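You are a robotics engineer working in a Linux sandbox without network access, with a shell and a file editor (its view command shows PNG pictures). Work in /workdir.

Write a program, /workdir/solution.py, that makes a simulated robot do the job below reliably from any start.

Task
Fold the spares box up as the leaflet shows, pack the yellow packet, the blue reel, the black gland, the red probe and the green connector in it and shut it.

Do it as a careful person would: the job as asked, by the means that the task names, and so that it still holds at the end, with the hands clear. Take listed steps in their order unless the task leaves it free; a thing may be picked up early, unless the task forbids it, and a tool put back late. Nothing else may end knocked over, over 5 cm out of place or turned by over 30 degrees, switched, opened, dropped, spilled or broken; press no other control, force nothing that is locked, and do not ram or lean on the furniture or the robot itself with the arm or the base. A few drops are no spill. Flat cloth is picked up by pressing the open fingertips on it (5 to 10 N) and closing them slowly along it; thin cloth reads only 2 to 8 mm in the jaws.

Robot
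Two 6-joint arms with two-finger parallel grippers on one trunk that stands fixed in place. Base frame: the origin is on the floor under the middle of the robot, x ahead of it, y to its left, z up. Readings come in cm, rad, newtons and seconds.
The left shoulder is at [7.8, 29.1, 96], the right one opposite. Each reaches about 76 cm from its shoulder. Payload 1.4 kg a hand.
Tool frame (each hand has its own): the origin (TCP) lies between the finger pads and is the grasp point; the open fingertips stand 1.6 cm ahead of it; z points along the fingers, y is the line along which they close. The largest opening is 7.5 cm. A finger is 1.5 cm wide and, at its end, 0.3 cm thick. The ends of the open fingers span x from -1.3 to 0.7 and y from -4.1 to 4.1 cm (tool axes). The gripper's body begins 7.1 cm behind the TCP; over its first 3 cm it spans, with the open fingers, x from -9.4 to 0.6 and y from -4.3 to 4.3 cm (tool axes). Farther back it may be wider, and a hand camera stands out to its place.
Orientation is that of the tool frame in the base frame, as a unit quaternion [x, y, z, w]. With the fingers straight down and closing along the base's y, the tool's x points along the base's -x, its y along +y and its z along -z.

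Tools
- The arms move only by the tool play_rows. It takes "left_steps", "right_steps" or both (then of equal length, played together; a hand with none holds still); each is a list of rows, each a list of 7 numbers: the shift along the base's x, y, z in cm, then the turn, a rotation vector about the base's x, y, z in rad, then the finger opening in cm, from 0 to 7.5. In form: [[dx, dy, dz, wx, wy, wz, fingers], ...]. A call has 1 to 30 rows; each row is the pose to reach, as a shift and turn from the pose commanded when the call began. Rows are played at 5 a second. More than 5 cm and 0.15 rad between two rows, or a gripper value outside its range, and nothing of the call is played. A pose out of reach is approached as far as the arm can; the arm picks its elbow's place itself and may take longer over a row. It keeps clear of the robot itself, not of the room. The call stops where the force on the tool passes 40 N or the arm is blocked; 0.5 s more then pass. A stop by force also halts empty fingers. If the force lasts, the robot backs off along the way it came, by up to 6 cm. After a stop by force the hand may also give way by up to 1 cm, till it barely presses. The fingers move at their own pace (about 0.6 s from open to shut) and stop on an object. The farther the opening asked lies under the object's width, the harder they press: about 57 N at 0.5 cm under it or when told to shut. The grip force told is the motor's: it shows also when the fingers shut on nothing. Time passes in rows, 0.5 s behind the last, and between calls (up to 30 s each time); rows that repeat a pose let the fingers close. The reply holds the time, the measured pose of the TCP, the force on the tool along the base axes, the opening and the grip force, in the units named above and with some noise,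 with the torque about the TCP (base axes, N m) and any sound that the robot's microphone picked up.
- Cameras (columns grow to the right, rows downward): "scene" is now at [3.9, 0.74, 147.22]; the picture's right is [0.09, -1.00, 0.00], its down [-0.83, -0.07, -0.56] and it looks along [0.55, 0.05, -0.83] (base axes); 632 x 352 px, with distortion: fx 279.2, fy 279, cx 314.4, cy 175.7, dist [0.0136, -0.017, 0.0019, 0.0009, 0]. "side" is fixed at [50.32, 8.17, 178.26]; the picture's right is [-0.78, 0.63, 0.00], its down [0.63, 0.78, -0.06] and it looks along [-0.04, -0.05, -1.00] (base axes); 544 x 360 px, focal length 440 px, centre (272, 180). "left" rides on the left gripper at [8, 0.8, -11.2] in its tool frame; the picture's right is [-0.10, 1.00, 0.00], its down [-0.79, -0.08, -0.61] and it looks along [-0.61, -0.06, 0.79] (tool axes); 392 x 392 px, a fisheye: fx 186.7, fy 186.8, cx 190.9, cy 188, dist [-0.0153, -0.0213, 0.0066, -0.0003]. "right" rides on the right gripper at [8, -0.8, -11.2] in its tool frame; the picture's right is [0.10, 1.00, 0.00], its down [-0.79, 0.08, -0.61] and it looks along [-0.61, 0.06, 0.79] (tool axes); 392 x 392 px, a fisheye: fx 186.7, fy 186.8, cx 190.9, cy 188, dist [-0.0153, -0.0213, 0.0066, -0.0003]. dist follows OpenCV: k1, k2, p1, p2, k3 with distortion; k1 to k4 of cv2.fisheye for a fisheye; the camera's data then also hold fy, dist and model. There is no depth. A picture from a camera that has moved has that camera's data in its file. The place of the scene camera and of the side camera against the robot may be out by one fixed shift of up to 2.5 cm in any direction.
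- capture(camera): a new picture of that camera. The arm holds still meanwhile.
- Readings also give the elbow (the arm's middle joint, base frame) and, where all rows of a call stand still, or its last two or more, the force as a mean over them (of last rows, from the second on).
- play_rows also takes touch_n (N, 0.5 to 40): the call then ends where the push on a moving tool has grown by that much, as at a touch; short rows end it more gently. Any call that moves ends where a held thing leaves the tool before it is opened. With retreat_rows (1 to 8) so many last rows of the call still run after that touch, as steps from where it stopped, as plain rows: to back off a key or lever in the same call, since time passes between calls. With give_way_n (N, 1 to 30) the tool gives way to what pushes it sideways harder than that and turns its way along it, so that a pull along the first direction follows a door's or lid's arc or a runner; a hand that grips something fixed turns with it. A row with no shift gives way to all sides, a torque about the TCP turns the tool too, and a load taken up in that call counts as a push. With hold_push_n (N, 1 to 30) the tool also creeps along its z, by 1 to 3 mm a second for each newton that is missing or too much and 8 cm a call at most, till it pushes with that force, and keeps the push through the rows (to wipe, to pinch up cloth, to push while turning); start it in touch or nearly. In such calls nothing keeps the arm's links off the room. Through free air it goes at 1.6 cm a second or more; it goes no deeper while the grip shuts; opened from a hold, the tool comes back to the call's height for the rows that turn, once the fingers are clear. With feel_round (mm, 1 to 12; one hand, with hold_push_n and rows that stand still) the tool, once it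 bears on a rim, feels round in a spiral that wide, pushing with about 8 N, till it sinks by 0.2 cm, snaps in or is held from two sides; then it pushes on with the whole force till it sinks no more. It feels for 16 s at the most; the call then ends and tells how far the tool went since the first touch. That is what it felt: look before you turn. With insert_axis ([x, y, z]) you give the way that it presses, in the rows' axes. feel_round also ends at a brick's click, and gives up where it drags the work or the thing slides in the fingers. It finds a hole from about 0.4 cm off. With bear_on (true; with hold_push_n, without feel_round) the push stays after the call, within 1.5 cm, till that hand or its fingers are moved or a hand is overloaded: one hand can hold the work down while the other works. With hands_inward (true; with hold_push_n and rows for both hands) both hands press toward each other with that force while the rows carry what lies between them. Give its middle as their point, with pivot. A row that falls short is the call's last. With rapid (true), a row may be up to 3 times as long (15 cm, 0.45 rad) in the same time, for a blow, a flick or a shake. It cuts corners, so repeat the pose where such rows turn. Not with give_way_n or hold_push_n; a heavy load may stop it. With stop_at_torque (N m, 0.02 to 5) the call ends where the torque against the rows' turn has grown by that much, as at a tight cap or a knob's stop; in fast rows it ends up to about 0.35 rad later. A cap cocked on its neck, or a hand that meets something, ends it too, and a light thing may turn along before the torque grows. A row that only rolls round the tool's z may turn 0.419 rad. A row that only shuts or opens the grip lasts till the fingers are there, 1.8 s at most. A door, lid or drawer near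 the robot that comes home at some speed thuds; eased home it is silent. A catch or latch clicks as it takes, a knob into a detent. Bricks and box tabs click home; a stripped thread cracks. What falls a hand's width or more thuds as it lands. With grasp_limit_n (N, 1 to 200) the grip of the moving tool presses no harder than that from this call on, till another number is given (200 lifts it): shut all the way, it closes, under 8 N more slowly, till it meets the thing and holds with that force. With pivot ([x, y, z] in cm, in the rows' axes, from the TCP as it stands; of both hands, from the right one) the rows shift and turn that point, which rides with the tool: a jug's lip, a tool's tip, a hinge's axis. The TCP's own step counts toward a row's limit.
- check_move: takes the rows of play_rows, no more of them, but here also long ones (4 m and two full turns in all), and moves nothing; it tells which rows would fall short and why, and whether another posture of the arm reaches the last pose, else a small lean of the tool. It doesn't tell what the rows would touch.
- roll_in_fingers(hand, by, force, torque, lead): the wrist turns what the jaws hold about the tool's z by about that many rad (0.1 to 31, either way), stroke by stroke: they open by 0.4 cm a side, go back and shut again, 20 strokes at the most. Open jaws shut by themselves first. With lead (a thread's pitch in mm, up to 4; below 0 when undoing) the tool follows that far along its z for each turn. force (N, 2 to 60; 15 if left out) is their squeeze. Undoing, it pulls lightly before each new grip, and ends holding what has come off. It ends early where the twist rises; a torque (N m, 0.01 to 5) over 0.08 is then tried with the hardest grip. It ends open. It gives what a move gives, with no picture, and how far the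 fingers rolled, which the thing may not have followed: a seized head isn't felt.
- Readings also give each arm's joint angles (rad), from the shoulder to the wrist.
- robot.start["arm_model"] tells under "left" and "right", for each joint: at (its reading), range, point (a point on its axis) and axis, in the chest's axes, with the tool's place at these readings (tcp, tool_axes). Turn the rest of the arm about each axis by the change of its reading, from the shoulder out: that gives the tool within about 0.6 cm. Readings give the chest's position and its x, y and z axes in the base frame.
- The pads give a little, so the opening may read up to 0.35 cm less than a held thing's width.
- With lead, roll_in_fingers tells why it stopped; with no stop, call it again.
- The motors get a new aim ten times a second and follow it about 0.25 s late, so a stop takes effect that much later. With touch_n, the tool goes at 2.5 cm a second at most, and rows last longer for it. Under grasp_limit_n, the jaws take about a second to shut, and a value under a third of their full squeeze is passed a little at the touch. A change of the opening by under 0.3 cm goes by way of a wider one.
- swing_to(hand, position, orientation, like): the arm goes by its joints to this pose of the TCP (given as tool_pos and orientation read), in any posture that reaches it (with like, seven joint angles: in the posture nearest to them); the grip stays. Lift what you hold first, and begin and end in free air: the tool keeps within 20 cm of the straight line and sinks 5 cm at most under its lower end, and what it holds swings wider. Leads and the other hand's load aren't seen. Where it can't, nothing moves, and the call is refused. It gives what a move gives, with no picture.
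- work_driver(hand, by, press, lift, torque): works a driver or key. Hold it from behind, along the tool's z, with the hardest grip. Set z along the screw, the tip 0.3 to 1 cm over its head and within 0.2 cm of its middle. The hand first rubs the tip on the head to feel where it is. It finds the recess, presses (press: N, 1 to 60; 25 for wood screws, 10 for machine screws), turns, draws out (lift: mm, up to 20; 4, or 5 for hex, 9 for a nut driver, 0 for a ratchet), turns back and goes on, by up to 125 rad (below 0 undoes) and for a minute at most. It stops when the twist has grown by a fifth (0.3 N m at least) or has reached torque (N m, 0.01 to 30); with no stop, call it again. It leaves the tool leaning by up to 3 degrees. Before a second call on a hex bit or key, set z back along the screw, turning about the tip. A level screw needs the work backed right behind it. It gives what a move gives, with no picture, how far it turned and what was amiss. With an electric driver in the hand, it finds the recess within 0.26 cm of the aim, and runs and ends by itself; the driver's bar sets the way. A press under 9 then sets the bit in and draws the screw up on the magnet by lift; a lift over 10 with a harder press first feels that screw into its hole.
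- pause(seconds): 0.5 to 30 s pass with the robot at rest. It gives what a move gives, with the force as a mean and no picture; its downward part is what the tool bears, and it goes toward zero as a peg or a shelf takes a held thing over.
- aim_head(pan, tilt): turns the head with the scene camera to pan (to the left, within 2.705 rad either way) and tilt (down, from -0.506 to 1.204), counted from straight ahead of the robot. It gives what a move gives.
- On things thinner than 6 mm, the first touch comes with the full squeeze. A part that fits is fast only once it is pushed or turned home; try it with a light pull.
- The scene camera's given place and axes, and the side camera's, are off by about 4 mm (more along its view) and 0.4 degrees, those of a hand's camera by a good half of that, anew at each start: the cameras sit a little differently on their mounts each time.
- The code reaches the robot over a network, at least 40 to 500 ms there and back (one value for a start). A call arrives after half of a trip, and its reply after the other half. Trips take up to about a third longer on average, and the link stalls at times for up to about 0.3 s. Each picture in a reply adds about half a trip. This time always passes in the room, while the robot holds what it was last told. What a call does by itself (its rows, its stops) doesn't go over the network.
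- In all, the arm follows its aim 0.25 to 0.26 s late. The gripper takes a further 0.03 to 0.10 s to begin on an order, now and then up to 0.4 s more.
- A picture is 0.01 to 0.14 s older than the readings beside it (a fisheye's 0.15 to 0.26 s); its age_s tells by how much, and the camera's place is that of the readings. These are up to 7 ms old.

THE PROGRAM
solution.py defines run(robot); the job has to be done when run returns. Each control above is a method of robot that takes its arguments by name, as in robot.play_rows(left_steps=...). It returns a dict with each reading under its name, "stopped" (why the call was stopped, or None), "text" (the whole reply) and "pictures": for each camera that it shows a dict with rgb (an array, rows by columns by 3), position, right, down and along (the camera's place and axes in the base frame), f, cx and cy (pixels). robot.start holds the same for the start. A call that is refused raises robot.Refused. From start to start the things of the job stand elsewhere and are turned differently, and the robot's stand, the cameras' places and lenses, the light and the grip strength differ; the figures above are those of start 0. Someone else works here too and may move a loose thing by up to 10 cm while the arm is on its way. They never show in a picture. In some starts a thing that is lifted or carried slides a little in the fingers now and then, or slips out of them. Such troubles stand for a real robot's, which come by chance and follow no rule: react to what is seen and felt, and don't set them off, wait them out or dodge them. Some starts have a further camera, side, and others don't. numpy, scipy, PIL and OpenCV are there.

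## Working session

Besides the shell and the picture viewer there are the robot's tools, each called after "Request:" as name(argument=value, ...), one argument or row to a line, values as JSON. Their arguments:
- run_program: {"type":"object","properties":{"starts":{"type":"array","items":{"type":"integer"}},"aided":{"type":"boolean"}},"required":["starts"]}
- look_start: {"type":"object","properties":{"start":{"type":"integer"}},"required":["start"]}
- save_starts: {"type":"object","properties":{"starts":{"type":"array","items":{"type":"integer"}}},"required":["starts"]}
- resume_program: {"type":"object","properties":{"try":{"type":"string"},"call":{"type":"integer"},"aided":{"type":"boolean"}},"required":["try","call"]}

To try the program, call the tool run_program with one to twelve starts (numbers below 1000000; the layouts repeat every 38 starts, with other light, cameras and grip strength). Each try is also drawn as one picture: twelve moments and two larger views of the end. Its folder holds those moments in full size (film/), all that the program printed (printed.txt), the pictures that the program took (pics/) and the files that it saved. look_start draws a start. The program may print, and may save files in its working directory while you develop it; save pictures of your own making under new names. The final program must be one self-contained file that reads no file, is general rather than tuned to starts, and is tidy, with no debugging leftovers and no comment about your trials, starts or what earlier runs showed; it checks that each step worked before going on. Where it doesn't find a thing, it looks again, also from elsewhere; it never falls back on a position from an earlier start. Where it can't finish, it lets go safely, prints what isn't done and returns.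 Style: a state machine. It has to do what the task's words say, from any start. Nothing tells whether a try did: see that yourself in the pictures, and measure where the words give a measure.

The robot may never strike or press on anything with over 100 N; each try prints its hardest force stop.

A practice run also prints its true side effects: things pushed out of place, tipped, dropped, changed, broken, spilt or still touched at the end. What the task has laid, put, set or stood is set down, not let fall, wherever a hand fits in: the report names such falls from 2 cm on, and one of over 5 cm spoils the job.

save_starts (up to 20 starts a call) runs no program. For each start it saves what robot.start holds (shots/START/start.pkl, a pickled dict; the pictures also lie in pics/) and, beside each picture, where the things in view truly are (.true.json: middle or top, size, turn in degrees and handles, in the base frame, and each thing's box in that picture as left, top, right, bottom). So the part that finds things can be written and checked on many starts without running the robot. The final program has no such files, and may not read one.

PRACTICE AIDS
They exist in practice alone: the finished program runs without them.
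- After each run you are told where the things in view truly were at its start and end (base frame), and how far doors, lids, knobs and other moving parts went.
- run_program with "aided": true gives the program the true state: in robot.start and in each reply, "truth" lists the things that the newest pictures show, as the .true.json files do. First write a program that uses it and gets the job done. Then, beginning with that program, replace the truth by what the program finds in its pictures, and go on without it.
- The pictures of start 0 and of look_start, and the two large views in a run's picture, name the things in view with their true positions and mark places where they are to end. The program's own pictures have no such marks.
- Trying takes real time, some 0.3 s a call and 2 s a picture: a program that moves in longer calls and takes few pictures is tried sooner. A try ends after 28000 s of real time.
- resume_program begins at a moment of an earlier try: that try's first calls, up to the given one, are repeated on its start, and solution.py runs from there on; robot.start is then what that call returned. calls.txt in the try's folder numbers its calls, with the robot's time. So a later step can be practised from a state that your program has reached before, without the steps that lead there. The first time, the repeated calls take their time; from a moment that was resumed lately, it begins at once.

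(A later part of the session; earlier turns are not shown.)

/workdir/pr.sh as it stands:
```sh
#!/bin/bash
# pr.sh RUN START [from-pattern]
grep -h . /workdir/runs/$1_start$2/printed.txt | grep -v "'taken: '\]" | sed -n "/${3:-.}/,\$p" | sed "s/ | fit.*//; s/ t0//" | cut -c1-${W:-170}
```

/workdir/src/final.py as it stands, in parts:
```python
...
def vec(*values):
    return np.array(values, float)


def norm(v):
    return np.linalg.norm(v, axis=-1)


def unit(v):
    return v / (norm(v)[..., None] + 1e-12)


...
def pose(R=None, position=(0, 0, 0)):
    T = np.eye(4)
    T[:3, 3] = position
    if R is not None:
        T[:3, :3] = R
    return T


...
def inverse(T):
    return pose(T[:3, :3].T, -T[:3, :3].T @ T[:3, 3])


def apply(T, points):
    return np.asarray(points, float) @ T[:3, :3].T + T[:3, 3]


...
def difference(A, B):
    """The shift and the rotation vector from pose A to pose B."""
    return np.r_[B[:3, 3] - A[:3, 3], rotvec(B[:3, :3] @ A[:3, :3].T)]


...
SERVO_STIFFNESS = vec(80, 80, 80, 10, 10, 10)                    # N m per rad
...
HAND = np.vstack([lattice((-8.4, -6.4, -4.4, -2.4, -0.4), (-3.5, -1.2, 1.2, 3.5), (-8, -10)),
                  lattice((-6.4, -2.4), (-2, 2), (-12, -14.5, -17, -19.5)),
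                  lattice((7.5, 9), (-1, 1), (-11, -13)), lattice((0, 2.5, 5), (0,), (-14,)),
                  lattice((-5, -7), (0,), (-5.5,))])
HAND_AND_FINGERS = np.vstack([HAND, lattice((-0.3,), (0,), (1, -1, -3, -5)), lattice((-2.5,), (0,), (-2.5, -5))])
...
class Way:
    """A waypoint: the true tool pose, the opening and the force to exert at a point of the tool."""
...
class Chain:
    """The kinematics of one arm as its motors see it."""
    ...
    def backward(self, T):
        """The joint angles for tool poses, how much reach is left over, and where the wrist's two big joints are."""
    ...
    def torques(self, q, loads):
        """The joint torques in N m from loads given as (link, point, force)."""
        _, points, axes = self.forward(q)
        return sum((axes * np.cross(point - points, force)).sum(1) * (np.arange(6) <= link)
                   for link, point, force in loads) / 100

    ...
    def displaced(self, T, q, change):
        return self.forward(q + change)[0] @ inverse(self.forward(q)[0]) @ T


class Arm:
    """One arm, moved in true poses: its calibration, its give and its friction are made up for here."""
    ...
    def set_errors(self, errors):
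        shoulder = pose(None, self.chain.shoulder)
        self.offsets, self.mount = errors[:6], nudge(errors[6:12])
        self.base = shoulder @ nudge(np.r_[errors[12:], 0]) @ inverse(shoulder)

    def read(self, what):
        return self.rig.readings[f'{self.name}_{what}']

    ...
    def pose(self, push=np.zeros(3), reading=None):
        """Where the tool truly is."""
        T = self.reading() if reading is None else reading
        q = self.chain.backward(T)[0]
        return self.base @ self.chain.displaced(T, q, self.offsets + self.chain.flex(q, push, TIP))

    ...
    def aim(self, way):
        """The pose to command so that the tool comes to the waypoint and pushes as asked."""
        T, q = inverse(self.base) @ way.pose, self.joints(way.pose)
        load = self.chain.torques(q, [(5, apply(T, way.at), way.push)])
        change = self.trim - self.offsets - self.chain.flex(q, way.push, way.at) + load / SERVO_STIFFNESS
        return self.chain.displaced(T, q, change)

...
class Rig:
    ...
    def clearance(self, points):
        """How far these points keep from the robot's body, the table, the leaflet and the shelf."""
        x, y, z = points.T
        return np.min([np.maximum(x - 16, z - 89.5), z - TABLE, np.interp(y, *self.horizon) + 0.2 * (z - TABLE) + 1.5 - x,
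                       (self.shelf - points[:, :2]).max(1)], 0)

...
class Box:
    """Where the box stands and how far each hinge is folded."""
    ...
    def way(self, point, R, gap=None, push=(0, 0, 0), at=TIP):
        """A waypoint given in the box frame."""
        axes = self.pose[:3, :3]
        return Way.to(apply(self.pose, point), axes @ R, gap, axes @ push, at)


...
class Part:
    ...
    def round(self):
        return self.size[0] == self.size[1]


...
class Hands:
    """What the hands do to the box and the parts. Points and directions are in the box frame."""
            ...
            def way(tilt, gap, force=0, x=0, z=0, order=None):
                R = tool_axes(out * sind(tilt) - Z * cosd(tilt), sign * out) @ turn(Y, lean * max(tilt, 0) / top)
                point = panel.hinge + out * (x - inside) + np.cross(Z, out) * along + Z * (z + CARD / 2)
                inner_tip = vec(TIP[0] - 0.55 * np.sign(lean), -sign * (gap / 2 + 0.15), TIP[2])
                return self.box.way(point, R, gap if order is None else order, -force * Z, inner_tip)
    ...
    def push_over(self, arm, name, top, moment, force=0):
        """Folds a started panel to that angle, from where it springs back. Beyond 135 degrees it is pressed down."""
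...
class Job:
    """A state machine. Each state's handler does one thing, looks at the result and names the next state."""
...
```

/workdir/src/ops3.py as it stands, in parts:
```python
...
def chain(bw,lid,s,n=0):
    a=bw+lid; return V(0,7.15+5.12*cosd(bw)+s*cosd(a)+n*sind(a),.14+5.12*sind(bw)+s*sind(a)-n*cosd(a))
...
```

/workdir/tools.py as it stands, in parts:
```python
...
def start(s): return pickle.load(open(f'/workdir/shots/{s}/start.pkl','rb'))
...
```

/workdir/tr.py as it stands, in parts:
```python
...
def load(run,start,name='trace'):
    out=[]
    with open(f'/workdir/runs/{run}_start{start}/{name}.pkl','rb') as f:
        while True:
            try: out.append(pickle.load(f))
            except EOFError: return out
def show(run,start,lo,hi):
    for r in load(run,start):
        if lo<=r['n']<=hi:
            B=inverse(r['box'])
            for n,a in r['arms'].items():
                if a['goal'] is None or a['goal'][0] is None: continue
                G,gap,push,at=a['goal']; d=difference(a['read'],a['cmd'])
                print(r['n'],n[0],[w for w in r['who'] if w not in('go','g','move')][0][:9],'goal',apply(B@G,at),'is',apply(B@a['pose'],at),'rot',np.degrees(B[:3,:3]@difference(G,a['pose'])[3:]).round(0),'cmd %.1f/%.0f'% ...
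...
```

```bash
cd /workdir; python3 - <<'E'
from tr import *
for s in (14,21):
    T=load('059',s); n=[r['n'] for r in T if 'raise_lid' in r['who']]
    show('059',s,n[0]+1,n[0]+11)
E
W=150 ./pr.sh 059 14 'press_wall' | grep -v "^   <" | cut -c1-120; W=150 ./pr.sh 059 21 'press_wall' | grep -v "^   <" | cut -c1-120 | head -24
```

```text
538 r settle goal [ 0.   29.54  1.57] is [-0.02 29.64  1.82] rot [ 0.  0. -0.] cmd 0.3/0 gap 0 0.01 0.0 F [-0. -1.  1.] 
539 r settle goal [ 0.   29.54  1.57] is [-0.07 29.55  1.59] rot [0. 0. 0.] cmd 0.3/1 gap 0 0.01 0.0 F [1. 0. 1.] 
540 r settle goal [ 0.   26.16  1.76] is [ 0.24 25.82  1.94] rot [-2. -1. -0.] cmd 1.1/2 gap 0 0.01 0.1 F [1. 4. 0.] 
541 r settle goal [ 0.   26.16  1.76] is [ 0.21 25.81  1.85] rot [-1. -1. -0.] cmd 0.9/2 gap 0 0.01 0.2 F [-1.  4.  1.] 
542 r settle goal [ 0.   26.16  1.76] is [ 0.22 25.84  1.84] rot [-1. -1.  0.] cmd 0.7/1 gap 0 0.01 0.1 F [0. 2. 0.] 
543 r settle goal [ 0.   26.16  1.76] is [ 0.03 26.03  1.8 ] rot [0. 0. 0.] cmd 0.6/1 gap 0 0.01 0.1 F [-0.  2. -1.] 
544 r raise_lid goal [ 0.    4.02 18.15] is [-0.01  4.86 17.01] rot [ 3.  1. -0.] cmd 0.2/0 gap 0 0.01 0.1 F [ 1. -1.  0.] 
545 r raise_lid goal [ 0.   26.47 16.59] is [-0.37 27.08 16.08] rot [ 3.  1. -0.] cmd 0.2/1 gap 0 0.01 0.2 F [ 1. -0. -1.] 
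546 l rise goal [ 0.34 -3.45  7.24] is [ 0.52 -3.23  6.99] rot [-0. -1. -0.] cmd 0.4/1 gap None 0.0 39.8 F [-2.  0. -1.] 
547 l travel goal [  5.02 -22.21  20.  ] is [  4.75 -22.2   19.79] rot [-0. -0. -0.] cmd 0.4/0 gap None 0.0 39.5 F [-1. -0. -0.] 
547 r travel goal [ 6.97 29.76 20.  ] is [ 6.8  29.72 20.03] rot [ 0. -0. -0.] cmd 0.2/0 gap None 0.01 0.1 F [-0.  0.  0.] 
686 r settle goal [-0.   29.58  1.54] is [-0.18 29.78  1.7 ] rot [ 1.  0. -0.] cmd 0.3/1 gap 0 0.01 39.5 F [-0.  1.  1.] 
687 r settle goal [-0.   29.58  1.54] is [ 0.16 29.57  1.45] rot [-0. -0.  0.] cmd 0.2/0 gap 0 0.01 39.2 F [ 1. -1.  0.] 
688 r settle goal [-0.   29.58  1.54] is [ 0.02 29.6   1.5 ] rot [-0. -0.  0.] cmd 0.2/0 gap 0 0.01 39.2 F [ 1. -1.  1.] 
689 r settle goal [-0.   26.22  1.74] is [-0.13 26.05  2.13] rot [-2. -0. -0.] cmd 1.3/2 gap 0 0.01 39.0 F [2. 4. 1.] 
690 r settle goal [-0.   26.22  1.74] is [-0.11 26.16  1.84] rot [-1.  0. -0.] cmd 1.4/2 gap 0 0.01 39.2 F [-1.  4.  1.] 
691 r settle goal [-0.   26.22  1.74] is [-0.09 26.14  1.79] rot [0. 0. 0.] cmd 1.3/3 gap 0 0.01 39.2 F [ 1.  4. -1.] 
692 r raise_lid goal [ 0.    4.03 18.21] is [ 0.91  4.56 16.79] rot [ 2. -1.  0.] cmd 0.2/0 gap 0 0.01 39.3 F [ 0.  1. -0.] 
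693 r raise_lid goal [-0.   26.53 16.59] is [ 0.31 26.66 15.8 ] rot [ 2. -1.  0.] cmd 0.3/1 gap 0 0.01 39.1 F [ 0.  0. -1.] 
694 l rise goal [ 0.38 -3.34  7.16] is [ 0.37 -3.29  6.96] rot [-0. -0.  0.] cmd 0.2/0 gap None 0.01 36.3 F [-1.  1. -1.] 
695 l travel goal [  5.13 -22.18  20.  ] is [  5.14 -22.29  19.99] rot [-0. -0. -0.] cmd 0.1/0 gap None 0.01 36.1 F [-1. -1.  0.] 
695 r travel goal [ 6.86 29.79 20.  ] is [ 6.72 29.77 20.07] rot [-0. -0. -0.] cmd 0.2/0 gap None 0.01 39.3 F [ 0. -0.  0.] 
press_wall_top
   ! 361 ['heard: click, click']
  look 855s FW=88/89 WT=90/86 IW=96/93 @40.3,1.1,180 
pinch_up right left wing 0
   STOP 379 row 9 (right hand): the arm was blocked (hand on something outside);  [-0.3, 0.6, -0.7] [0.7, -0.4, 0.4]
recover
  look 908s LW=5/5 @40.3,1.1,181 
pinch_up right left wing 4.9
   STOP 401 row 9 (right hand): the arm was blocked; the commanded pose is now th [0.6, 0.0, -0.4] [-1.2, 0.0, -1.8]
recover
  look 956s LW=25/25 @40.5,1.1,181 
pinch_up right right wing 0
  look 1002s RW=20/24 @40.5,1.1,181 
pinch_up right right wing 19.6
  look 1041s RW=43/43 @40.7,1.2,182 
pinch_up right flap 0
  look 1073s FL=17/20 @40.7,1.1,182 
pinch_up right flap 17.1
  look 1101s FL=35/35 @40.7,1.8,182 
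push_over right left wing 165 16 9.5
  look 1155s LW=100/103 @40.7,1.8,182 
push_over right right wing 165 16 9.5
  look 1212s RW=106/103 @40.8,1.9,182 
push_over right flap 104 20
  look 1258s FL=66/65 @40.7,1.9,182 
raise_lid
  look 1305s BW=6/7? LID=13/12 FL=68/65 @40.7,1.9,182 
raise_lid
  look 1357s BW=5/7? LID=14/13 FL=66/65 @40.8,1.9,182 
raise_lid
  look 1407s BW=4/7? LID=16/14 FL=66/65 @40.8,1.9,182 
raise_lid
  look 1459s BW=4/7? LID=17/14 FL=66/65 @40.8,1.8,182 
raise_lid
  look 1512s BW=2/6? LID=20/15 FL=64/65 @40.9,1.9,182 
Stopped because raising the lid failed. Not done: raising the lid, packing the parts, shutting the box.
Not packed: yellow packet, blue reel, black gland, red probe, green connector.
FINAL LID raising the lid failed FW=89 WT=86 IW=93 BW=6? LID=15 FL=65 LS=89? LFE=90 LBE=94? LW=103 RS=89 RFE=90 RBE=91? 
END sim 1524 real 1097 cpu 110 
press_wall_top
   ! 486 ['heard: click, click']
  look 1000s FW=88/90 WT=90/83 IW=96/96 @40.3,0.5,183 
pinch_up right left wing 0
   STOP 503 row 9 (right hand): the arm was blocked (hand on something outside);  [0.4, 0.0, 0.0] [-0.5, -0.4, 0.1]
recover
  look 1046s LW=1/1 @40.4,0.4,183 
pinch_up right left wing 1.2
   STOP 525 row 9 (right hand): the arm was blocked (hand on something outside);  [0.8, 0.3, -0.1] [0.7, 0.7, 0.5]
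recover
  look 1089s LW=15/16 @40.4,0.4,183 
pinch_up right left wing 15.3
   STOP 546 row 9 (right hand): the arm was blocked (hand on something outside);  [0.4, 0.7, 0.4] [0.8, -0.6, 0.1]
recover
  look 1128s LW=27/27 @40.0,0.5,182 
pinch_up right right wing 0
  look 1165s RW=10/11 @39.9,0.5,182 
pinch_up right right wing 9.7
  look 1204s RW=26/28 @39.9,0.5,182 
pinch_up right flap 0
  look 1234s FL=20/22 @39.9,0.5,182 
pinch_up right flap 19.9
  look 1259s FL=32/35 @39.8,1.1,182 
push_over right left wing 165 16 9.5
```

```bash
cd /workdir; cat > q3.py <<'E'
from tr import *
import glob
rows=[]
for d in glob.glob('runs/05[89]_start*'):
    run,s=d[5:8],d.split('start')[1]
    try: T=load(run,s)
    except Exception: continue
    for r in T:
        for n,a in r['arms'].items():
            if a['goal'] is None or a['goal'][0] is None: continue
            w=[w for w in r['who'] if w not in('go','g','move','settle')][0]
            if r['stop'] and 'blocked' in r['stop'] and n in r['stop']:
                print('BLOCK',run,s,r['n'],w,r['stop'][11:18],'push',a['goal'][2].round(0),'pos',a['read'][:3,3].round(0),'err',(apply(a['pose'],a['goal'][3])-apply(a['goal'][0],a['goal'][3])).round(1))
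            elif not r['stop']:
                dd=difference(a['read'],a['cmd']); rows.append((norm(dd[:3]),np.degrees(norm(dd[3:])),w,run,s,r['n'],norm(a['goal'][2])))
rows.sort(key=lambda r:-r[0])
for r in rows[:14]: print('%.1f %.0f %s %s %s %d %.0f'%r)
rows.sort(key=lambda r:-r[1])
for r in rows[:6]: print('%.1f %.0f %s %s %s %d %.0f'%r)
E
python3 q3.py 2>&1 | cut -c1-150 | tail -50; python3 - <<'E'
from tr import *
T=load('059',8); n=[r['n'] for r in T if 'push_over' in r['who'] and r['t']>1175]
show('059',8,n[0],n[0]+8)
E
grep -h "^table" runs/059*/printed.txt | cut -c1-40
```

```text
BLOCK 059 8 422 pinch_up row 9 ( push [  0.   0. -12.] pos [ 49. -20.  74.] err [0.8 0.2 0.5]
BLOCK 059 8 444 pinch_up row 9 ( push [  0.   0. -12.] pos [ 50. -20.  74.] err [2.1 0.2 1.2]
BLOCK 058 14 287 pinch_up row 9 ( push [  0.   0. -12.] pos [ 50. -20.  75.] err [1.1 0.1 0.8]
BLOCK 058 14 307 pinch_up row 9 ( push [  0.   0. -12.] pos [ 50. -20.  76.] err [1.4 0.1 0.8]
BLOCK 059 14 379 pinch_up row 9 ( push [  0.   0. -12.] pos [ 50. -19.  76.] err [1.  0.2 1. ]
BLOCK 059 14 401 pinch_up row 9 ( push [  0.   0. -12.] pos [ 50. -20.  75.] err [1.4 0.  0.9]
BLOCK 059 5 91 press row 30  push [ -0.  -0. -14.] pos [51. 11. 76.] err [1.1 1.3 1.7]
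BLOCK 059 5 184 press row 30  push [ -0.  -0. -14.] pos [52. 11. 76.] err [1.2 1.3 1.7]
BLOCK 059 5 278 press row 30  push [ -0.  -0. -14.] pos [52. 11. 76.] err [1.2 1.2 1.6]
BLOCK 059 5 371 press row 30  push [ -0.  -0. -14.] pos [52. 11. 76.] err [1.3 1.2 1.7]
BLOCK 058 33 274 pinch_up row 9 ( push [  0.   0. -12.] pos [ 51. -19.  76.] err [1.  0.2 0.8]
BLOCK 058 33 294 pinch_up row 9 ( push [  0.   0. -12.] pos [ 51. -19.  76.] err [1.1 0.1 1. ]
BLOCK 058 15 195 pinch_up row 9 ( push [  0.   0. -12.] pos [49. -9. 74.] err [0.8 0.3 0.6]
BLOCK 058 15 260 push_over row 29  push [ -4.   1. -16.] pos [47. -9. 75.] err [ 3.1 -0.2  0.3]
BLOCK 059 21 503 pinch_up row 9 ( push [  0.   0. -12.] pos [ 51. -19.  76.] err [1.1 0.2 0.9]
BLOCK 059 21 525 pinch_up row 9 ( push [  0.   0. -12.] pos [ 52. -19.  76.] err [1.2 0.2 0.9]
BLOCK 059 21 546 pinch_up row 9 ( push [  0.   0. -12.] pos [ 51. -19.  76.] err [1.3 0.2 1.1]
BLOCK 058 8 296 pinch_up row 9 ( push [  0.   0. -12.] pos [ 48. -20.  74.] err [1.  0.2 0.7]
BLOCK 058 8 317 pinch_up row 9 ( push [  0.   0. -12.] pos [ 48. -20.  74.] err [1.5 0.1 1. ]
BLOCK 059 0 264 push_over row 30  push [ -4.  -0. -18.] pos [48.  8. 76.] err [ 3.5 -0.1  0.5]
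13.6 21 press 058 33 391 20
13.2 20 press 059 21 662 20
12.9 20 press 058 15 556 20
12.9 20 press 058 14 457 20
12.9 20 press 059 14 516 20
12.7 20 press 059 15 546 20
12.6 20 press 058 8 423 20
11.8 20 squeeze 059 20 344 25
11.6 21 press 059 21 487 25
11.6 21 press 058 14 271 25
11.5 21 press 059 14 362 25
11.4 21 press 058 15 419 25
11.3 21 press 059 8 406 25
11.3 21 press 058 8 280 25
11.5 21 press 059 14 362 25
11.6 21 press 059 21 487 25
11.6 21 press 058 14 271 25
11.3 21 press 058 8 280 25
11.4 21 press 058 15 419 25
11.3 21 press 059 8 406 25
539 r travel goal [-12.53  21.    10.85] is [-12.6   21.05  11.18] rot [-0.  0.  0.] cmd 0.3/0 gap 0 0.0 10.4 F [0. 0. 0.] 
540 r settle goal [-12.53  21.     3.55] is [-12.65  21.04   3.97] rot [-0.  0.  0.] cmd 0.4/0 gap 0 0.0 10.6 F [0. 1. 0.] 
541 r settle goal [-12.53  21.     3.55] is [-12.55  21.13   3.39] rot [ 0. -0. -0.] cmd 0.2/0 gap 0 0.0 10.2 F [ 4. -0. -0.] 
542 r settle goal [-12.53  21.     3.55] is [-12.55  21.04   3.47] rot [ 0. -0.  0.] cmd 0.2/0 gap 0 0.0 10.3 F [ 0. -1.  0.] 
543 r push_over goal [-5.93 21.    1.35] is [-2.59 21.48  0.15] rot [ 2. -7.  0.] cmd 1.7/2 gap 0 0.0 10.5 F [-1.  1.  9.] 
545 r push_over goal [-10.55  24.     8.43] is [-10.54  23.97   7.7 ] rot [ 0. -1.  0.] cmd 0.7/1 gap 0 0.0 10.2 F [-4. -0. -0.] 
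546 l rise goal [0.08 9.1  7.65] is [0.15 9.16 7.23] rot [ 0. -0.  0.] cmd 0.4/0 gap None 0.0 40.8 F [-0.  1. -0.] 
547 l travel goal [  5.03 -22.21  20.  ] is [  4.86 -22.12  20.  ] rot [-0. -0. -0.] cmd 0.2/0 gap None 0.0 40.4 F [-1. -0.  0.] 
547 r travel goal [ 6.96 29.76 20.  ] is [ 6.68 29.92 20.  ] rot [ 0.  0. -0.] cmd 0.3/0 gap None 0.0 10.7 F [ 0.  0. -0.] 
table front 29.0 left 43.5 leaflet 70.5 
table front 31.5 left 39.0 leaflet 74.0 
table front 35.5 left 49.0 leaflet 76.5 
table front 29.0 left 42.0 leaflet 75.0 
table front 25.5 left 35.0 leaflet 71.0 
table front 19.0 left 43.5 leaflet 61.5 
table front 26.5 left 31.5 leaflet 67.0 
table front 24.0 left 32.0 leaflet 60.0 
table front 17.5 left 47.5 leaflet 56.5 
table front 20.0 left 32.0 leaflet 59.1 
table front 20.0 left 47.5 leaflet 57.0 
```

```bash
cd /workdir; cat > q3.py <<'E'
from tr import *
import glob
st=pickle.load(open('shots/0/start.pkl','rb')); C={n:Chain(st['arm_model'][n],s) for n,s in (('left',1),('right',-1))}
rows=[]
for d in glob.glob('runs/05[89]_start*'):
    run,s=d[5:8],d.split('start')[1]
    try: T=load(run,s)
    except Exception: continue
    for r in T:
        for n,a in r['arms'].items():
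            if a['goal'] is None or a['goal'][0] is None or norm(a['goal'][2])<9: continue
            w=[w for w in r['who'] if w not in('go','g','move','settle')][0]
            G,gap,push,at=a['goal']; q=C[n].backward(G)[0]; dq=C[n].torques(q,[(5,apply(G,at),push)])/SERVO_STIFFNESS
            A=C[n].displaced(G,q,dq); dd=difference(G,A)
            rows.append((bool(r['stop'] and 'blocked' in r['stop'] and n in r['stop']),w,dq,norm(dd[:3]),np.degrees(norm(dd[3:])),run,s,r['n']))
for r in rows:
    if r[0]: print('B',r[1],r[2],'%.1f %.0f'%r[3:5],r[5:])
ok=[r for r in rows if not r[0]]
for j in range(6):
    r=max(ok,key=lambda r:abs(r[2][j])); print('ok max',j,r[1],r[2],'%.1f %.0f'%r[3:5],r[5:])
for r in sorted([r for r in ok if r[1]=='pinch_up'],key=lambda r:-r[4])[:5]: print('ok',r[1],r[2],'%.1f %.0f'%r[3:5],r[5:])
E
python3 q3.py | awk 'NR%2==0 || /ok/'
```

```text
B pinch_up [ 0.    0.06  0.04  0.22  0.02 -0.04] 9.8 18 ('059', '8', 444)
B pinch_up [ 0.    0.06  0.04  0.21  0.02 -0.04] 9.7 18 ('058', '14', 307)
B pinch_up [ 0.    0.06  0.04  0.22  0.02 -0.04] 9.9 19 ('059', '14', 401)
B press [0.   0.1  0.06 0.18 0.   0.  ] 12.7 20 ('059', '5', 184)
B press [0.   0.1  0.06 0.18 0.   0.  ] 12.8 20 ('059', '5', 371)
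B pinch_up [ 0.    0.06  0.04  0.22  0.03 -0.04] 10.0 19 ('058', '33', 294)
B push_over [ 0.01  0.09  0.06  0.16  0.07 -0.03] 10.0 18 ('058', '15', 260)
B pinch_up [ 0.    0.06  0.04  0.21  0.03 -0.04] 9.9 18 ('059', '21', 525)
B pinch_up [ 0.    0.06  0.03  0.22  0.01 -0.04] 9.7 18 ('058', '8', 296)
B push_over [ 0.01  0.11  0.08  0.18  0.09 -0.04] 11.6 21 ('059', '0', 264)
ok max 0 play [ 0.03  0.06  0.03  0.07  0.01 -0.01] 5.7 9 ('058', '33', 610)
ok max 1 press [ 0.    0.13  0.08  0.14  0.05 -0.  ] 13.1 20 ('058', '33', 391)
ok max 2 press [ 0.    0.12  0.08  0.17 -0.02 -0.01] 11.8 22 ('058', '14', 271)
ok max 3 pinch_up [ 0.    0.07  0.04  0.23  0.03 -0.04] 10.5 19 ('059', '15', 243)
ok max 4 pinch_up [ 0.    0.06  0.03  0.04 -0.14  0.04] 6.0 11 ('058', '7', 313)
ok max 5 pinch_up [ 0.    0.07  0.04  0.23  0.03 -0.04] 10.5 19 ('059', '15', 243)
ok pinch_up [ 0.    0.07  0.04  0.23  0.03 -0.04] 10.5 19 ('059', '15', 243)
ok pinch_up [ 0.    0.06  0.03  0.17 -0.08  0.04] 8.4 16 ('058', '15', 482)
ok pinch_up [ 0.    0.06  0.03  0.17 -0.08  0.04] 8.4 15 ('058', '15', 467)
ok pinch_up [ 0.    0.06  0.03  0.17 -0.08  0.04] 8.3 15 ('059', '15', 462)
ok pinch_up [ 0.    0.06  0.03  0.17 -0.08  0.04] 8.1 15 ('059', '15', 477)
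```

```bash
cd /workdir; cat >> q3.py <<'E'
E
python3 - <<'E'
import re
s=open('/workdir/q3.py').read().split('for r in rows:')[0]
s=s.replace("run,s,r['n']))","run,s,r['n'],dict(h=norm(dd[:2]),v=-dd[2],ax=dd[:3]@G[:3,2],lat=norm(np.cross(dd[:3],G[:3,2])),alongF=dd[:3]@unit(push),offF=norm(np.cross(dd[:3],unit(push))),tau3=dq[3],reach=norm(G[:2,3]-C[n].shoulder[:2]),sh=dq[1],Az=A[2,3])))")
exec(s)
B=[r for r in rows if r[0]]; O=[r for r in rows if not r[0]]
for k in B[0][-1]:
    b=np.array([r[-1][k] for r in B]); o=np.array([r[-1][k] for r in O])
    print(k,'blocked %.2f..%.2f'%(b.min(),b.max()),'ok %.2f..%.2f'%(o.min(),o.max()),'ok above blocked min:',(o>b.min()).sum(),len(o))
for r in O:
    if r[2][3]>.16: print(r[1],r[2],r[5:8],{k:round(v,1) for k,v in r[-1].items() if k in('h','v','lat','reach')})
E
```

```text
h blocked 7.13..9.96 ok 0.93..10.15 ok above blocked min: 200 1575
v blocked 5.20..8.85 ok 0.30..8.93 ok above blocked min: 364 1575
ax blocked -0.88..2.57 ok -0.81..7.24 ok above blocked min: 1575 1575
lat blocked 9.62..12.75 ok 0.67..12.61 ok above blocked min: 95 1575
alongF blocked 6.48..8.85 ok 1.18..8.93 ok above blocked min: 120 1575
offF blocked 7.13..9.22 ok 1.02..10.15 ok above blocked min: 187 1575
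tau3 blocked 0.16..0.23 ok -0.19..0.23 ok above blocked min: 11 1575
reach blocked 43.17..60.23 ok 25.16..56.34 ok above blocked min: 417 1575
sh blocked 0.06..0.11 ok 0.02..0.13 ok above blocked min: 964 1575
Az blocked 64.74..70.60 ok 65.02..80.00 ok above blocked min: 1575 1575
pinch_up [ 0.    0.07  0.04  0.23  0.03 -0.04] ('059', '15', 243) {'h': np.float64(7.2), 'v': np.float64(7.6), 'lat': np.float64(10.4), 'reach': np.float64(46.4)}
pinch_up [ 0.    0.06  0.03  0.17 -0.08  0.04] ('059', '15', 462) {'h': np.float64(5.9), 'v': np.float64(5.8), 'lat': np.float64(8.3), 'reach': np.float64(44.6)}
pinch_up [ 0.    0.06  0.03  0.17 -0.08  0.04] ('059', '15', 477) {'h': np.float64(5.8), 'v': np.float64(5.6), 'lat': np.float64(8.0), 'reach': np.float64(44.0)}
press [ 0.    0.12  0.08  0.17 -0.02 -0.01] ('059', '8', 406) {'h': np.float64(10.1), 'v': np.float64(5.9), 'lat': np.float64(11.6), 'reach': np.float64(40.4)}
press [ 0.    0.12  0.08  0.17 -0.02 -0.01] ('058', '14', 271) {'h': np.float64(10.2), 'v': np.float64(6.1), 'lat': np.float64(11.7), 'reach': np.float64(40.9)}
press [ 0.    0.12  0.08  0.17 -0.01 -0.01] ('059', '14', 362) {'h': np.float64(10.2), 'v': np.float64(6.0), 'lat': np.float64(11.7), 'reach': np.float64(40.6)}
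press [ 0.    0.12  0.08  0.17 -0.01 -0.01] ('058', '15', 419) {'h': np.float64(10.0), 'v': np.float64(5.7), 'lat': np.float64(11.5), 'reach': np.float64(39.6)}
pinch_up [ 0.    0.06  0.03  0.17 -0.08  0.04] ('058', '15', 467) {'h': np.float64(6.0), 'v': np.float64(5.8), 'lat': np.float64(8.3), 'reach': np.float64(44.7)}
pinch_up [ 0.    0.06  0.03  0.17 -0.08  0.04] ('058', '15', 482) {'h': np.float64(6.0), 'v': np.float64(5.9), 'lat': np.float64(8.4), 'reach': np.float64(45.1)}
press [ 0.    0.12  0.08  0.17 -0.02 -0.01] ('059', '21', 487) {'h': np.float64(10.1), 'v': np.float64(5.9), 'lat': np.float64(11.6), 'reach': np.float64(40.5)}
press [ 0.    0.12  0.08  0.17 -0.01 -0.01] ('058', '8', 280) {'h': np.float64(10.2), 'v': np.float64(5.9), 'lat': np.float64(11.7), 'reach': np.float64(40.2)}
```

```bash
cd /workdir; cat > st.py <<'E'
import sys,glob,re,collections
runs=sys.argv[1]; op=sys.argv[2]
AB={'left side':'LS','right side':'RS','left wing':'LW','right wing':'RW','flap':'FL','wall top':'WT'}
res=collections.defaultdict(list)
for f in sorted(glob.glob(f'/workdir/runs/{runs}_start*/printed.txt')):
    s=f.split('start')[1].split('/')[0]; L=[l for l in open(f).read().split('\n') if l.strip()]
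    for i,l in enumerate(L):
        m=re.match(op+r' (left|right) (left side|right side|left wing|right wing|flap|wall top) ?(\S*)',l)
        if not m: continue
        opt=re.search(r'\((.*)\)',L[i+1]); stop=''; val=None
        for k in L[i+1:i+12]:
            if 'STOP' in k: stop='h' if 'held' in k else 'b' if 'blocked' in k else 'F'
            v=re.search(AB[m[2]]+r'=(?:-?\d+/)?(-?\d+)',k)
            if v: val=v[1]; break
            if re.match(r'pinch_up|push_over',k): break
        key=(m[2],m[1],opt and opt[1]) if op=='push_over' else (m[2],m[1],'flat' if float(m[3])<(8 if m[2]=='wall top' else 13) else 'up')
        res[key].append(f"{val}{stop}" + (f"({s})" if op=='push_over' and val and int(val)<80 and m[2]!='flap' else ''))
for k in sorted(res,key=str): print(k,' '.join(res[k]))
E
python3 st.py '05[89]' push_over; python3 st.py '05[89]' pinch_up
```

```text
('flap', 'left', '25, 15, -90') 63
('flap', 'left', '25, 30, -90') 65
('flap', 'right', '25, 0, 90') 101 64 64 65 64
('left side', 'left', '-10, 18, 150') 23(0) 76b(0)
('left side', 'left', '-10, 18, 90') 86 88
('left side', 'left', '0, 18, -90') 85 87 88 83
('left side', 'left', '0, 18, 120') 86 87 86 88 88 89 89
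('left side', 'left', '0, 18, 150') 87 91
('left side', 'left', '10, 18, -60') 85 91
('left wing', 'left', '0, 18, -90') 101 102
('left wing', 'right', '-10, 18, -150') 101 103
('left wing', 'right', '-10, 18, 150') 70(8)
('left wing', 'right', '-10, 18, 180') 92 88 103 68(8) 68(8) 69(8) 69(8)
('right side', 'right', '-10, 18, -150') 76b(15)
('right side', 'right', '-10, 18, -90') 85 86 86 80 87 88 89 89 86 75(7) 88
('right side', 'right', '0, 18, -120') 90
('right side', 'right', '0, 18, -90') 86 86 88 91
('right side', 'right', '10, 18, -120') 86
('right side', 'right', '10, 18, -60') 95
('right wing', 'left', '-10, 18, 180') 91 86
('right wing', 'right', '10, 18, 90') 101 101 103
('right wing', 'right', '10, 8, 90') 15(14) 101 102
('flap', 'left', 'flat') 14 22h
('flap', 'left', 'up') 34
('flap', 'right', 'flat') 23 23 12 29 20 22 12 30
('flap', 'right', 'up') 33 35 35
('left side', 'left', 'flat') 6 23 3 21h 17 21 None None 6 26 5 10 25 3 22 0 0 0 0 0 4 6 24 5 24 13 27 19 16 12 3 24 0 0 13 24
('left side', 'left', 'up') 18F 33 31 27 26
('left side', 'right', 'flat') 17h 1 24
('left side', 'right', 'up') 36
('left wing', 'left', 'flat') None 25 5 28
('left wing', 'right', 'flat') 12b 26b 6b 25b 6b 22b 5b 25b 1b 16b 3b 24b
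('left wing', 'right', 'up') 27b
('right side', 'left', 'flat') 21 23 22h 21 22 19 24 1F 20 24 12 22h 20 21 0 0F 16 21
('right side', 'left', 'up') 41 41 31 33
('right side', 'right', 'flat') 13b 20h
('right side', 'right', 'up') 28 34
('right wing', 'left', 'flat') None 21 16
('right wing', 'left', 'up') 29
('right wing', 'right', 'flat') 20h 4 24 18 24 11 28 13 31
('right wing', 'right', 'up') 32 34 43
('wall top', 'left', 'flat') 9h 10h 7 13 10 None 10 9 10h 8 11 1 12 4 10 11 5 11 9h 1 4 4 10
('wall top', 'left', 'up') 13 14 13 17 11 14 10 11 10 12 14 13 12 12 14 11
('wall top', 'right', 'flat') 10h 11
('wall top', 'right', 'up') 14 15
```

```bash
cd /workdir; cat fake.py | head -70; sed -n 120,170p src/devjob.py; cat p/5_cal.py | sed -n 1,61p
```

```text
"offline dry run: kinematic robot, scripted box"
import sys,runpy,os; sys.path.insert(0,'/workdir/src')
import tools, devjob
from devjob import *
class Fake:
    class Refused(Exception): pass
    def __init__(s,n):
        s.start=tools.start(n); s.st={k:v for k,v in s.start.items() if k!='pictures'}; s.T=T=tools.truth(n)
        for k in TN.values(): T[k]=dict(name=k,now=0,pivot=[0,0,0],centre=[0,0,0])
        s.st['truth']=list(T.values()); s.start['truth']=s.st['truth']
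    def reply(s,**k): s.st['clock']+=.4; return dict(s.st,stopped=None,text='',**k)
    def play_rows(s,**kw):
        for h in ('left','right'):
            rows=kw.get(h+'_steps')
            if rows:
                a=np.array([[0]*7]+rows); assert len(rows)<=30 and np.linalg.norm(np.diff(a[:,:3],axis=0),axis=1).max()<5.01
                r=rows[-1]; s.st[h+'_tool_pos']=list(np.array(s.st[h+'_tool_pos'])+r[:3]); s.st[h+'_finger_gap']=max(r[6],1)
                s.st[h+'_orientation']=list((Rotation.from_rotvec(r[3:6])*Rotation.from_quat(s.st[h+'_orientation'])).as_quat()); n=len(rows)
        s.st['clock']+=n/5+.5; return s.reply()
    def capture(s,camera): return s.reply(pictures={camera:s.start['pictures'].get(camera)})
    def pause(s,seconds): s.st['clock']+=seconds; return s.reply()
    def swing_to(s,hand,position,orientation,like=None): s.st[hand+'_tool_pos']=position; s.st[hand+'_orientation']=orientation; return s.reply()
    def aim_head(s,**k): return s.reply()
def setang(**k):
    for h,v in k.items(): f.T[TN[h]]['now']=v
def after(name,fn):
    o=getattr(Hands,name)
    def g(s,*a): r=o(s,*a); fn(s,*a); return r
    setattr(Hands,name,g)
devjob.log=lambda *a,**k:None; Rig.move=devjob._move
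after('drag',lambda s,G:f.T['spares box'].update(centre=[*G[:2,3],72.1],yaw=bearing(G[:,0])))
after('pinch_up',lambda s,a,n,t:setang(**{n:t+25}))
after('push_over',lambda s,a,n,*r:setang(**{n:53 if n=='flap' else 88}))
after('fold_ear',lambda s,a,n:setang(**{n:92}))
after('lock_front',lambda s:setattr(s.rig,'clicks',2) or setang(**{'front wall':90,'wall top':90,'inner wall':90}))
after('raise_lid',lambda s:setang(**{'back wall':35,'lid':8})); after('tuck_flap',lambda s,*a:setang(**{'back wall':90,'lid':90}))
after('pick',lambda s,a,p,r:setattr(f,'held',(p,r)))
def placed(s,a,w):
    t=f.T[f.held[0].name]; t.update(centre=list(w.point),yaw=bearing(w.pose[:,1])-90-f.held[1][0]-90*(t['size'][0]<t['size'][1])); P('    at',w.point[:2])
after('put',placed)
def cal(s,ov):
    middle=apply(s.box.pose,(0,6,0)); shift=np.clip(middle - (44, -2, TABLE), (-2, -12, 0), (4, 4, 0))
    P('table',s.front_edge,s.left_edge,s.leaflet,'stations',[sum(any(arm.margin([looking(vec(x,y*arm.side,z)+k*shift,middle,az*arm.side)])>.7 for k in (1,0)) for x,y,z,az in s.STATIONS) for arm in s.rig.arms],
      [sum(arm.margin([looking(vec(*e)*(1,arm.side,1),vec(*t,TABLE)*(1,arm.side,1),az*arm.side)])>1 for e,t,az in s.LOOKOUTS) for arm in s.rig.arms]); return True
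Bench.calibrate=cal
def fb(s):
    v=View(f.start['pictures']['scene'],None); s.box=fit_box([v],Box(truebox()))[0]; d=truebox()[:3,3]-s.box.pose[:3,3]; v.pose=pose(None,d)@v.pose; s.box=Box(truebox()); _mt(s,v)
    Q=np.array([f.T[p.name]['centre'] for p in PARTS]); s.left_edge=max(s.left_edge,31,Q[:,1].max()+3); s.rig.shelf=vec(s.front_edge+24,s.left_edge+1)
    y=s.rig.horizon[0]; far=np.where(abs(y)<22,s.leaflet,85)
    for q in Q:
        if q[0]>s.leaflet-3: far[abs(y-q[1])<10]=99
    s.rig.horizon=y,far; x,y=PLAN[...,0],PLAN[...,1]
    s.room=np.min([x-s.front_edge,s.left_edge-y,y-(s.left_edge-97),np.maximum(s.leaflet-x,abs(y)-22)],0); s.overview(); return v
_mt=Bench.map_table; Bench.map_table=lambda s,v:None; Bench.find_blank=fb; Rig.view=lambda s,a=None:None
def fp(s,parts):
    s.overview()
    for p in parts: s.places[p]=trueplace(p)
Bench.find_parts=fp; Bench.locate=lambda s,p,a:True
_go=Rig.move
def mv(s,paths,*a,**k):
    for arm,p in paths.items():
        p=[w for w in p if w.pose is not None]
        if p:
            t=arm.trim; arm.trim=np.zeros(6); m=arm.margin(p); arm.trim=t
            if m<.3: P('      margin',arm.name,'%.1f'%m,*[f.name for f in traceback.extract_stack()[-7:-1] if f.name not in ('g','go','run','working','__exit__')])
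    return _go(s,paths,*a,**k)
Rig.move=mv
def look(s): s.watch(); s.box=Box(truebox(),trueangles())
Bench.look=look
for n in map(int,sys.argv[1:]):
    D.fresh=set(); old=s.places[part]; r=_loc(s,part,arm); b=inverse(s.box.pose)@s.places[part]; moved=norm(old[:3,3]-s.places[part][:3,3])
    if D.worth<.65 or moved>1.2 or parterr(s,part) or norm(b[:2,3])<8: P('  locate %.2f moved %.1f box(%.1f %.1f %.0f)'%(D.worth,moved,*b[:2,3],bearing(b[:,0])),parterr(s,part))
    return r
Bench.locate=locate
def traced(cls,name):
    f=getattr(cls,name)
    def g(s,*a,**k):
        P(name,*[x.name if hasattr(x,'name') else np.round(x,1) if isinstance(x,(float,np.floating)) else '' if isinstance(x,(Way,np.ndarray,cKDTree)) else x for x in a]); r=f(s,*a,**k)
        if isinstance(r,(bool,np.bool_)) and not r: P('   ->',r)
        return r
    setattr(cls,name,g)
for n in 'drag pinch_up push_over fold_ear roll_front lock_front press_wall_top raise_lid lower_lid tuck_flap pick put'.split(): traced(Hands,n)
traced(Job,'recover'); traced(Job,'set_aside')
_choose=Arm.choose
def choose(s,plan,options,enough=1.5,**k):
    o,m=_choose(s,plan,options,enough,**k)
    if not k and (m<1 or len(o)>2): P('   <%s %s %.1f>'%(s.name,tuple(np.round(x,1).item() if not isinstance(x,str) else x for x in o),m))
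    return o,m
Arm.choose=choose
def main(robot,cls=Job):
    t=time.time()
    for x in robot.start.get('truth',[]): D.T[x['name']]=x
    try: D.job=cls(robot); D.job.run()
    except Stuck as e: P('STUCK',e)
    except Exception: P(traceback.format_exc())
    P('FINAL',D.job.step.name,D.job.trouble,angstr())
    P('END sim %.0f real %.0f cpu %.0f'%(D.job.rig.readings['clock'],time.time()-t,time.process_time()),'\n'*3000)


# ------------------------------------------------------------------ calibration

class Calibration:
    """The errors of arms and cameras, found from pictures of the flat blank and from touching it."""

    HEAD_ERRORS = np.r_[1.5, 1.5, 1.5, np.radians([0.4] * 3)]

    def __init__(self, rig, box):
        self.rig, self.first_guess, self.box = rig, box, box
        self.scales = np.r_[3, 3, 2, 1, 1, 1, self.HEAD_ERRORS, Arm.ERRORS, Arm.ERRORS]
        self.errors = np.zeros(len(self.scales))
        self.outlines, self.touches = [], []

    def add_view(self, view):
        """Moves the view's camera until the blank's outline fits, and keeps that outline."""
        box, scales = self.box, np.r_[2, 2, 2, np.radians([4] * 3)]
        view.pose = box.pose @ inverse(search_box(view, box, np.arange(-9, 10, 3), 9).pose) @ view.pose
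        for reach in (14, 8, 4, 3):
            outline = find_outline(view, box, reach)
            if len(outline.found) < 50:
                return False

            def camera(x):
                return box.pose @ nudge(x) @ inverse(box.pose) @ view.pose

            view.pose = camera(improve(lambda x: outline.misfit(box, camera(x)), np.zeros(6), scales, reach / 4))
        good = np.abs(outline.misfit(box)) < 1.2
        if good.sum() < 70 or good.mean() < 0.8:
            return False
        self.outlines.append(Outline(view, outline.edges[good], outline.across[good], outline.found[good], good.sum()))
        return True

    def add_touch(self, arm, push):
        self.touches.append((arm, arm.reading(), push))

    def misfits(self, errors):
        """Adopts the errors. Returns what they leave unexplained of each outline and touch."""
        place, blur, head, left, right = np.split(errors, (3, 6, 12, 12 + len(Arm.ERRORS)))
        self.box = self.first_guess.changed(self.first_guess.pose @ pose(turn(Z, place[2]), (*place[:2], 0)))
        self.rig.head = nudge(head)
        self.rig.left.set_errors(left)
        self.rig.right.set_errors(right)
        cameras = [None, *self.rig.arms]
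        return ([outline.misfit(self.box, self.rig.camera_pose(outline.view)) + blur[cameras.index(outline.view.arm)]
                 for outline in self.outlines] +
                [100 * (apply(arm.pose(push, reading), TIP)[2:] - TABLE - CARD) for arm, reading, push in self.touches])

    def solve(self, rounds=1):
        for _ in range(rounds):
            self.errors = improve(lambda x: np.concatenate(self.misfits(x)), self.errors, self.scales, 5, 5)
        return [np.sqrt(np.mean(misfit ** 2)) for misfit in self.misfits(self.errors)][:len(self.outlines)]

    def finish(self):
        """Solves without the pictures that disagree with the others. Tells whether enough are left, and
        among them all those of the head, which show that the blank has lain still."""
        while len(self.outlines) > 12 and max(misfits := self.solve(2)) > 2:
            del self.outlines[np.argmax(misfits)]
        counts = Counter(outline.view.arm for outline in self.outlines)
        return counts[None] == 3 and min(counts[arm] for arm in self.rig.arms) >= 6
```

```bash
cd /workdir; cat > stt.py <<'E'
"a Job in the state of a trace entry, for margin analyses"
from tr import *
import re, tools
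class Done(Exception): pass
class Bot:
    class Refused(Exception): pass
    def __init__(s,n): s.start=tools.start(n%38)
def state(run,start,n):
    job=Job(Bot(start)); rig,b=job.rig,job.bench
    r=[r for r in load(run,start) if r['n']<=n][-1]; l=[l for l in load(run,start,'log') if l['kind']=='look' and l['n']<=n][-1]
    e=pickle.load(open(f'/workdir/cal/new_{start}.pkl','rb'))[1]; k=len(Arm.ERRORS); rig.left.set_errors(e[12:12+k]); rig.right.set_errors(e[12+k:])
    for a in rig.arms: setread(a,r['arms'][a.name]['read'])
    b.box=Box(*l['got']); b.front_edge,b.left_edge,b.leaflet=map(float,re.search(r'table front (\S+) left (\S+) leaflet (\S+)',open(f'/workdir/runs/{run}_start{start}/printed.txt').read()).groups())
    y=np.arange(-60,60.); rig.horizon=y,np.where(abs(y)<25,b.leaflet,99); rig.shelf=vec(b.front_edge+24,b.left_edge+1); job.hands=Hands(b); return job
def setread(a,T):
    a.rig.readings[a.name+'_tool_pos']=T[:3,3]; a.rig.readings[a.name+'_orientation']=Rotation.from_matrix(T[:3,:3]).as_quat(); a.command=T
def put(a,way): setread(a,a.aim(Way(way.pose)))
def parts(s,ways,obstacles=np.zeros((0,3))):
    poses=np.array([w.pose for w in ways]); _,reach,wrist=s.chain.backward(inverse(s.base)@poses); pushing=s.chain.backward(np.array([s.aim(w) for w in ways]))[1]
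    hand,whole=(np.vstack([apply(T,p) for T in poses]) for p in (HAND,HAND_AND_FINGERS)); o=s.other.pose(); oh,ow=apply(o,HAND_AND_FINGERS),s.other.chain.backward(o)[2]
    return dict(reach=reach.min(),push=pushing.min(),env=s.rig.clearance(hand).min()-1.5,wenv=s.rig.clearance(wrist).min()-5.5,hh=cdist(whole,oh).min()-2.5,wh=cdist(wrist,oh).min()-6.5,hw=cdist(whole,ow).min()-6.5,obs=cdist(hand,obstacles).min(initial=99)-1.8)
def fmt(d): return ' '.join('%s %.1f'%kv for kv in d.items() if kv[1]<2.5)
E
cat > q4.py <<'E'
from stt import *
for s,name in ((8,'left wing'),(14,'left wing'),(21,'left wing'),(15,'right wing'),(0,'left side')):
    T=load('059',s); ks=[r['n'] for i,r in enumerate(T) if 'push_over' in r['who'] and 'push_over' not in T[i-1]['who']]
    L=[l for l in load('059',s,'log') if l['kind']=='look' and name in l['hoped'] and l['hoped'][name]>80][0]; n=max(k for k in ks if k<L['n'])
    job=state('059',s,n-1); h=job.hands; arm=h.lid_arm if 'wing' in name else h.front_arm
    def plan(self,plan,options,enough=1.5):
        print(s,name,'leaflet',job.bench.leaflet)
        for o in options:
            if abs(o[2]) in(60,90,120):
                d=parts(self,plan(*o))
                if min(d.values())>-1: print('   ',o,fmt(d))
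        raise Done
    Arm.plan=plan
    try: h.push_over(arm,name,165 if 'wing' in name else 153,16,9.5 if 'wing' in name else 16)
    except Done: pass
E
python3 q4.py
```

```text
8 left wing leaflet 57.0
    (0, 18, 90) reach 1.6 push 1.6 env -0.4 wenv 0.1 hh -0.9
    (0, 18, -90) reach 1.7 push 1.8 env -0.8 hh 0.9
    (0, 8, -90) reach 1.7 push 1.8 env -0.7 hh -0.6 hw 1.5
    (-10, 18, -120) env -0.1 hh 0.6
    (-10, 18, -90) env 0.5 hh 0.4 hw 2.5
    (-20, 18, -90) env 2.4 hh -0.1 hw 1.9
14 left wing leaflet 75.0
    (0, 18, -120) reach -0.9 push -0.9 hh 1.0
    (0, 18, 90) reach 1.2 push 1.2 hh -1.0
    (0, 18, -90) reach 1.7 push 1.7 hh 0.9
    (0, 8, -90) reach 1.6 push 1.5 hh -0.5 hw 1.6
    (-10, 18, 120) hh -0.5
    (-10, 18, -120) hh 0.6
    (-10, 18, -90) hh 0.4 hw 2.5
    (-20, 18, -90) hh -0.2 hw 1.9
21 left wing leaflet 60.0
    (0, 18, 120) reach -0.5 push -0.5 env -0.5 wenv 1.3 hh 1.0
    (0, 18, -120) reach -0.1 push -0.1 env 1.8 hh 0.9
    (0, 18, -90) push 2.5 hh 0.9
    (0, 8, -90) reach 2.4 push 2.4 hh -0.4 hw 1.5
    (-10, 18, 120) env 1.8 hh -0.5
    (-10, 18, -120) hh 0.5
    (-10, 18, -90) hh 0.3 hw 2.4
    (-20, 18, -90) hh -0.3 hw 1.8
15 right wing leaflet 71.0
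    (10, 18, -60) reach 1.4 push 0.9 env -0.2 hh -0.3
    (10, 18, -90) reach -0.3 push 0.3 env -0.9 hh -0.6
    (10, 8, 90) reach 0.8 push 1.0 env 1.9 wenv 0.9 hh 1.7
    (0, 18, -120) reach 2.1 push 2.1 env 0.8 hh 0.9
    (0, 8, -120) reach 1.2 push 1.2 env 1.9 hh -0.0 wh 1.7
    (0, 8, 90) env 1.9 wenv 0.8 hh -0.5 hw 1.5
    (-10, 18, -120) env 1.6 hh -0.5
    (-20, 18, 90) env 0.4 wenv -0.1 hh -0.3 hw 1.8
0 left side leaflet 70.5
    (10, 18, 90) reach -0.7 push -0.7
    (0, 18, 120) reach 0.4 push 0.4
    (0, 18, 90) reach 1.4 push 0.7
    (0, 18, -90) reach 0.1 push 0.0 hh 2.3
    (0, 8, 120) reach -0.7 push -0.7 hh 2.1
    (0, 8, 90) reach 0.6 push -0.0 hh 1.7
    (-10, 18, 120) 
    (-10, 18, -120) reach 2.0 push 1.9 hh 2.1
    (-10, 18, 90) reach 1.1 push 0.5
    (-10, 18, -90) hh 2.0
    (-10, 8, 120) hh 1.6
    (-10, 8, -120) reach -0.2 push -0.2 hh 0.4
    (-10, 8, 90) reach 0.3 push -0.4 hh 1.3
    (-10, 8, -90) reach 1.5 push 1.4 hh -0.0
    (-20, 18, -120) hh 1.4
    (-20, 18, 90) reach 1.0 push 0.4
    (-20, 8, 90) reach 0.0 push -0.6 hh 0.8
    (-20, 8, -90) hh -0.1
```

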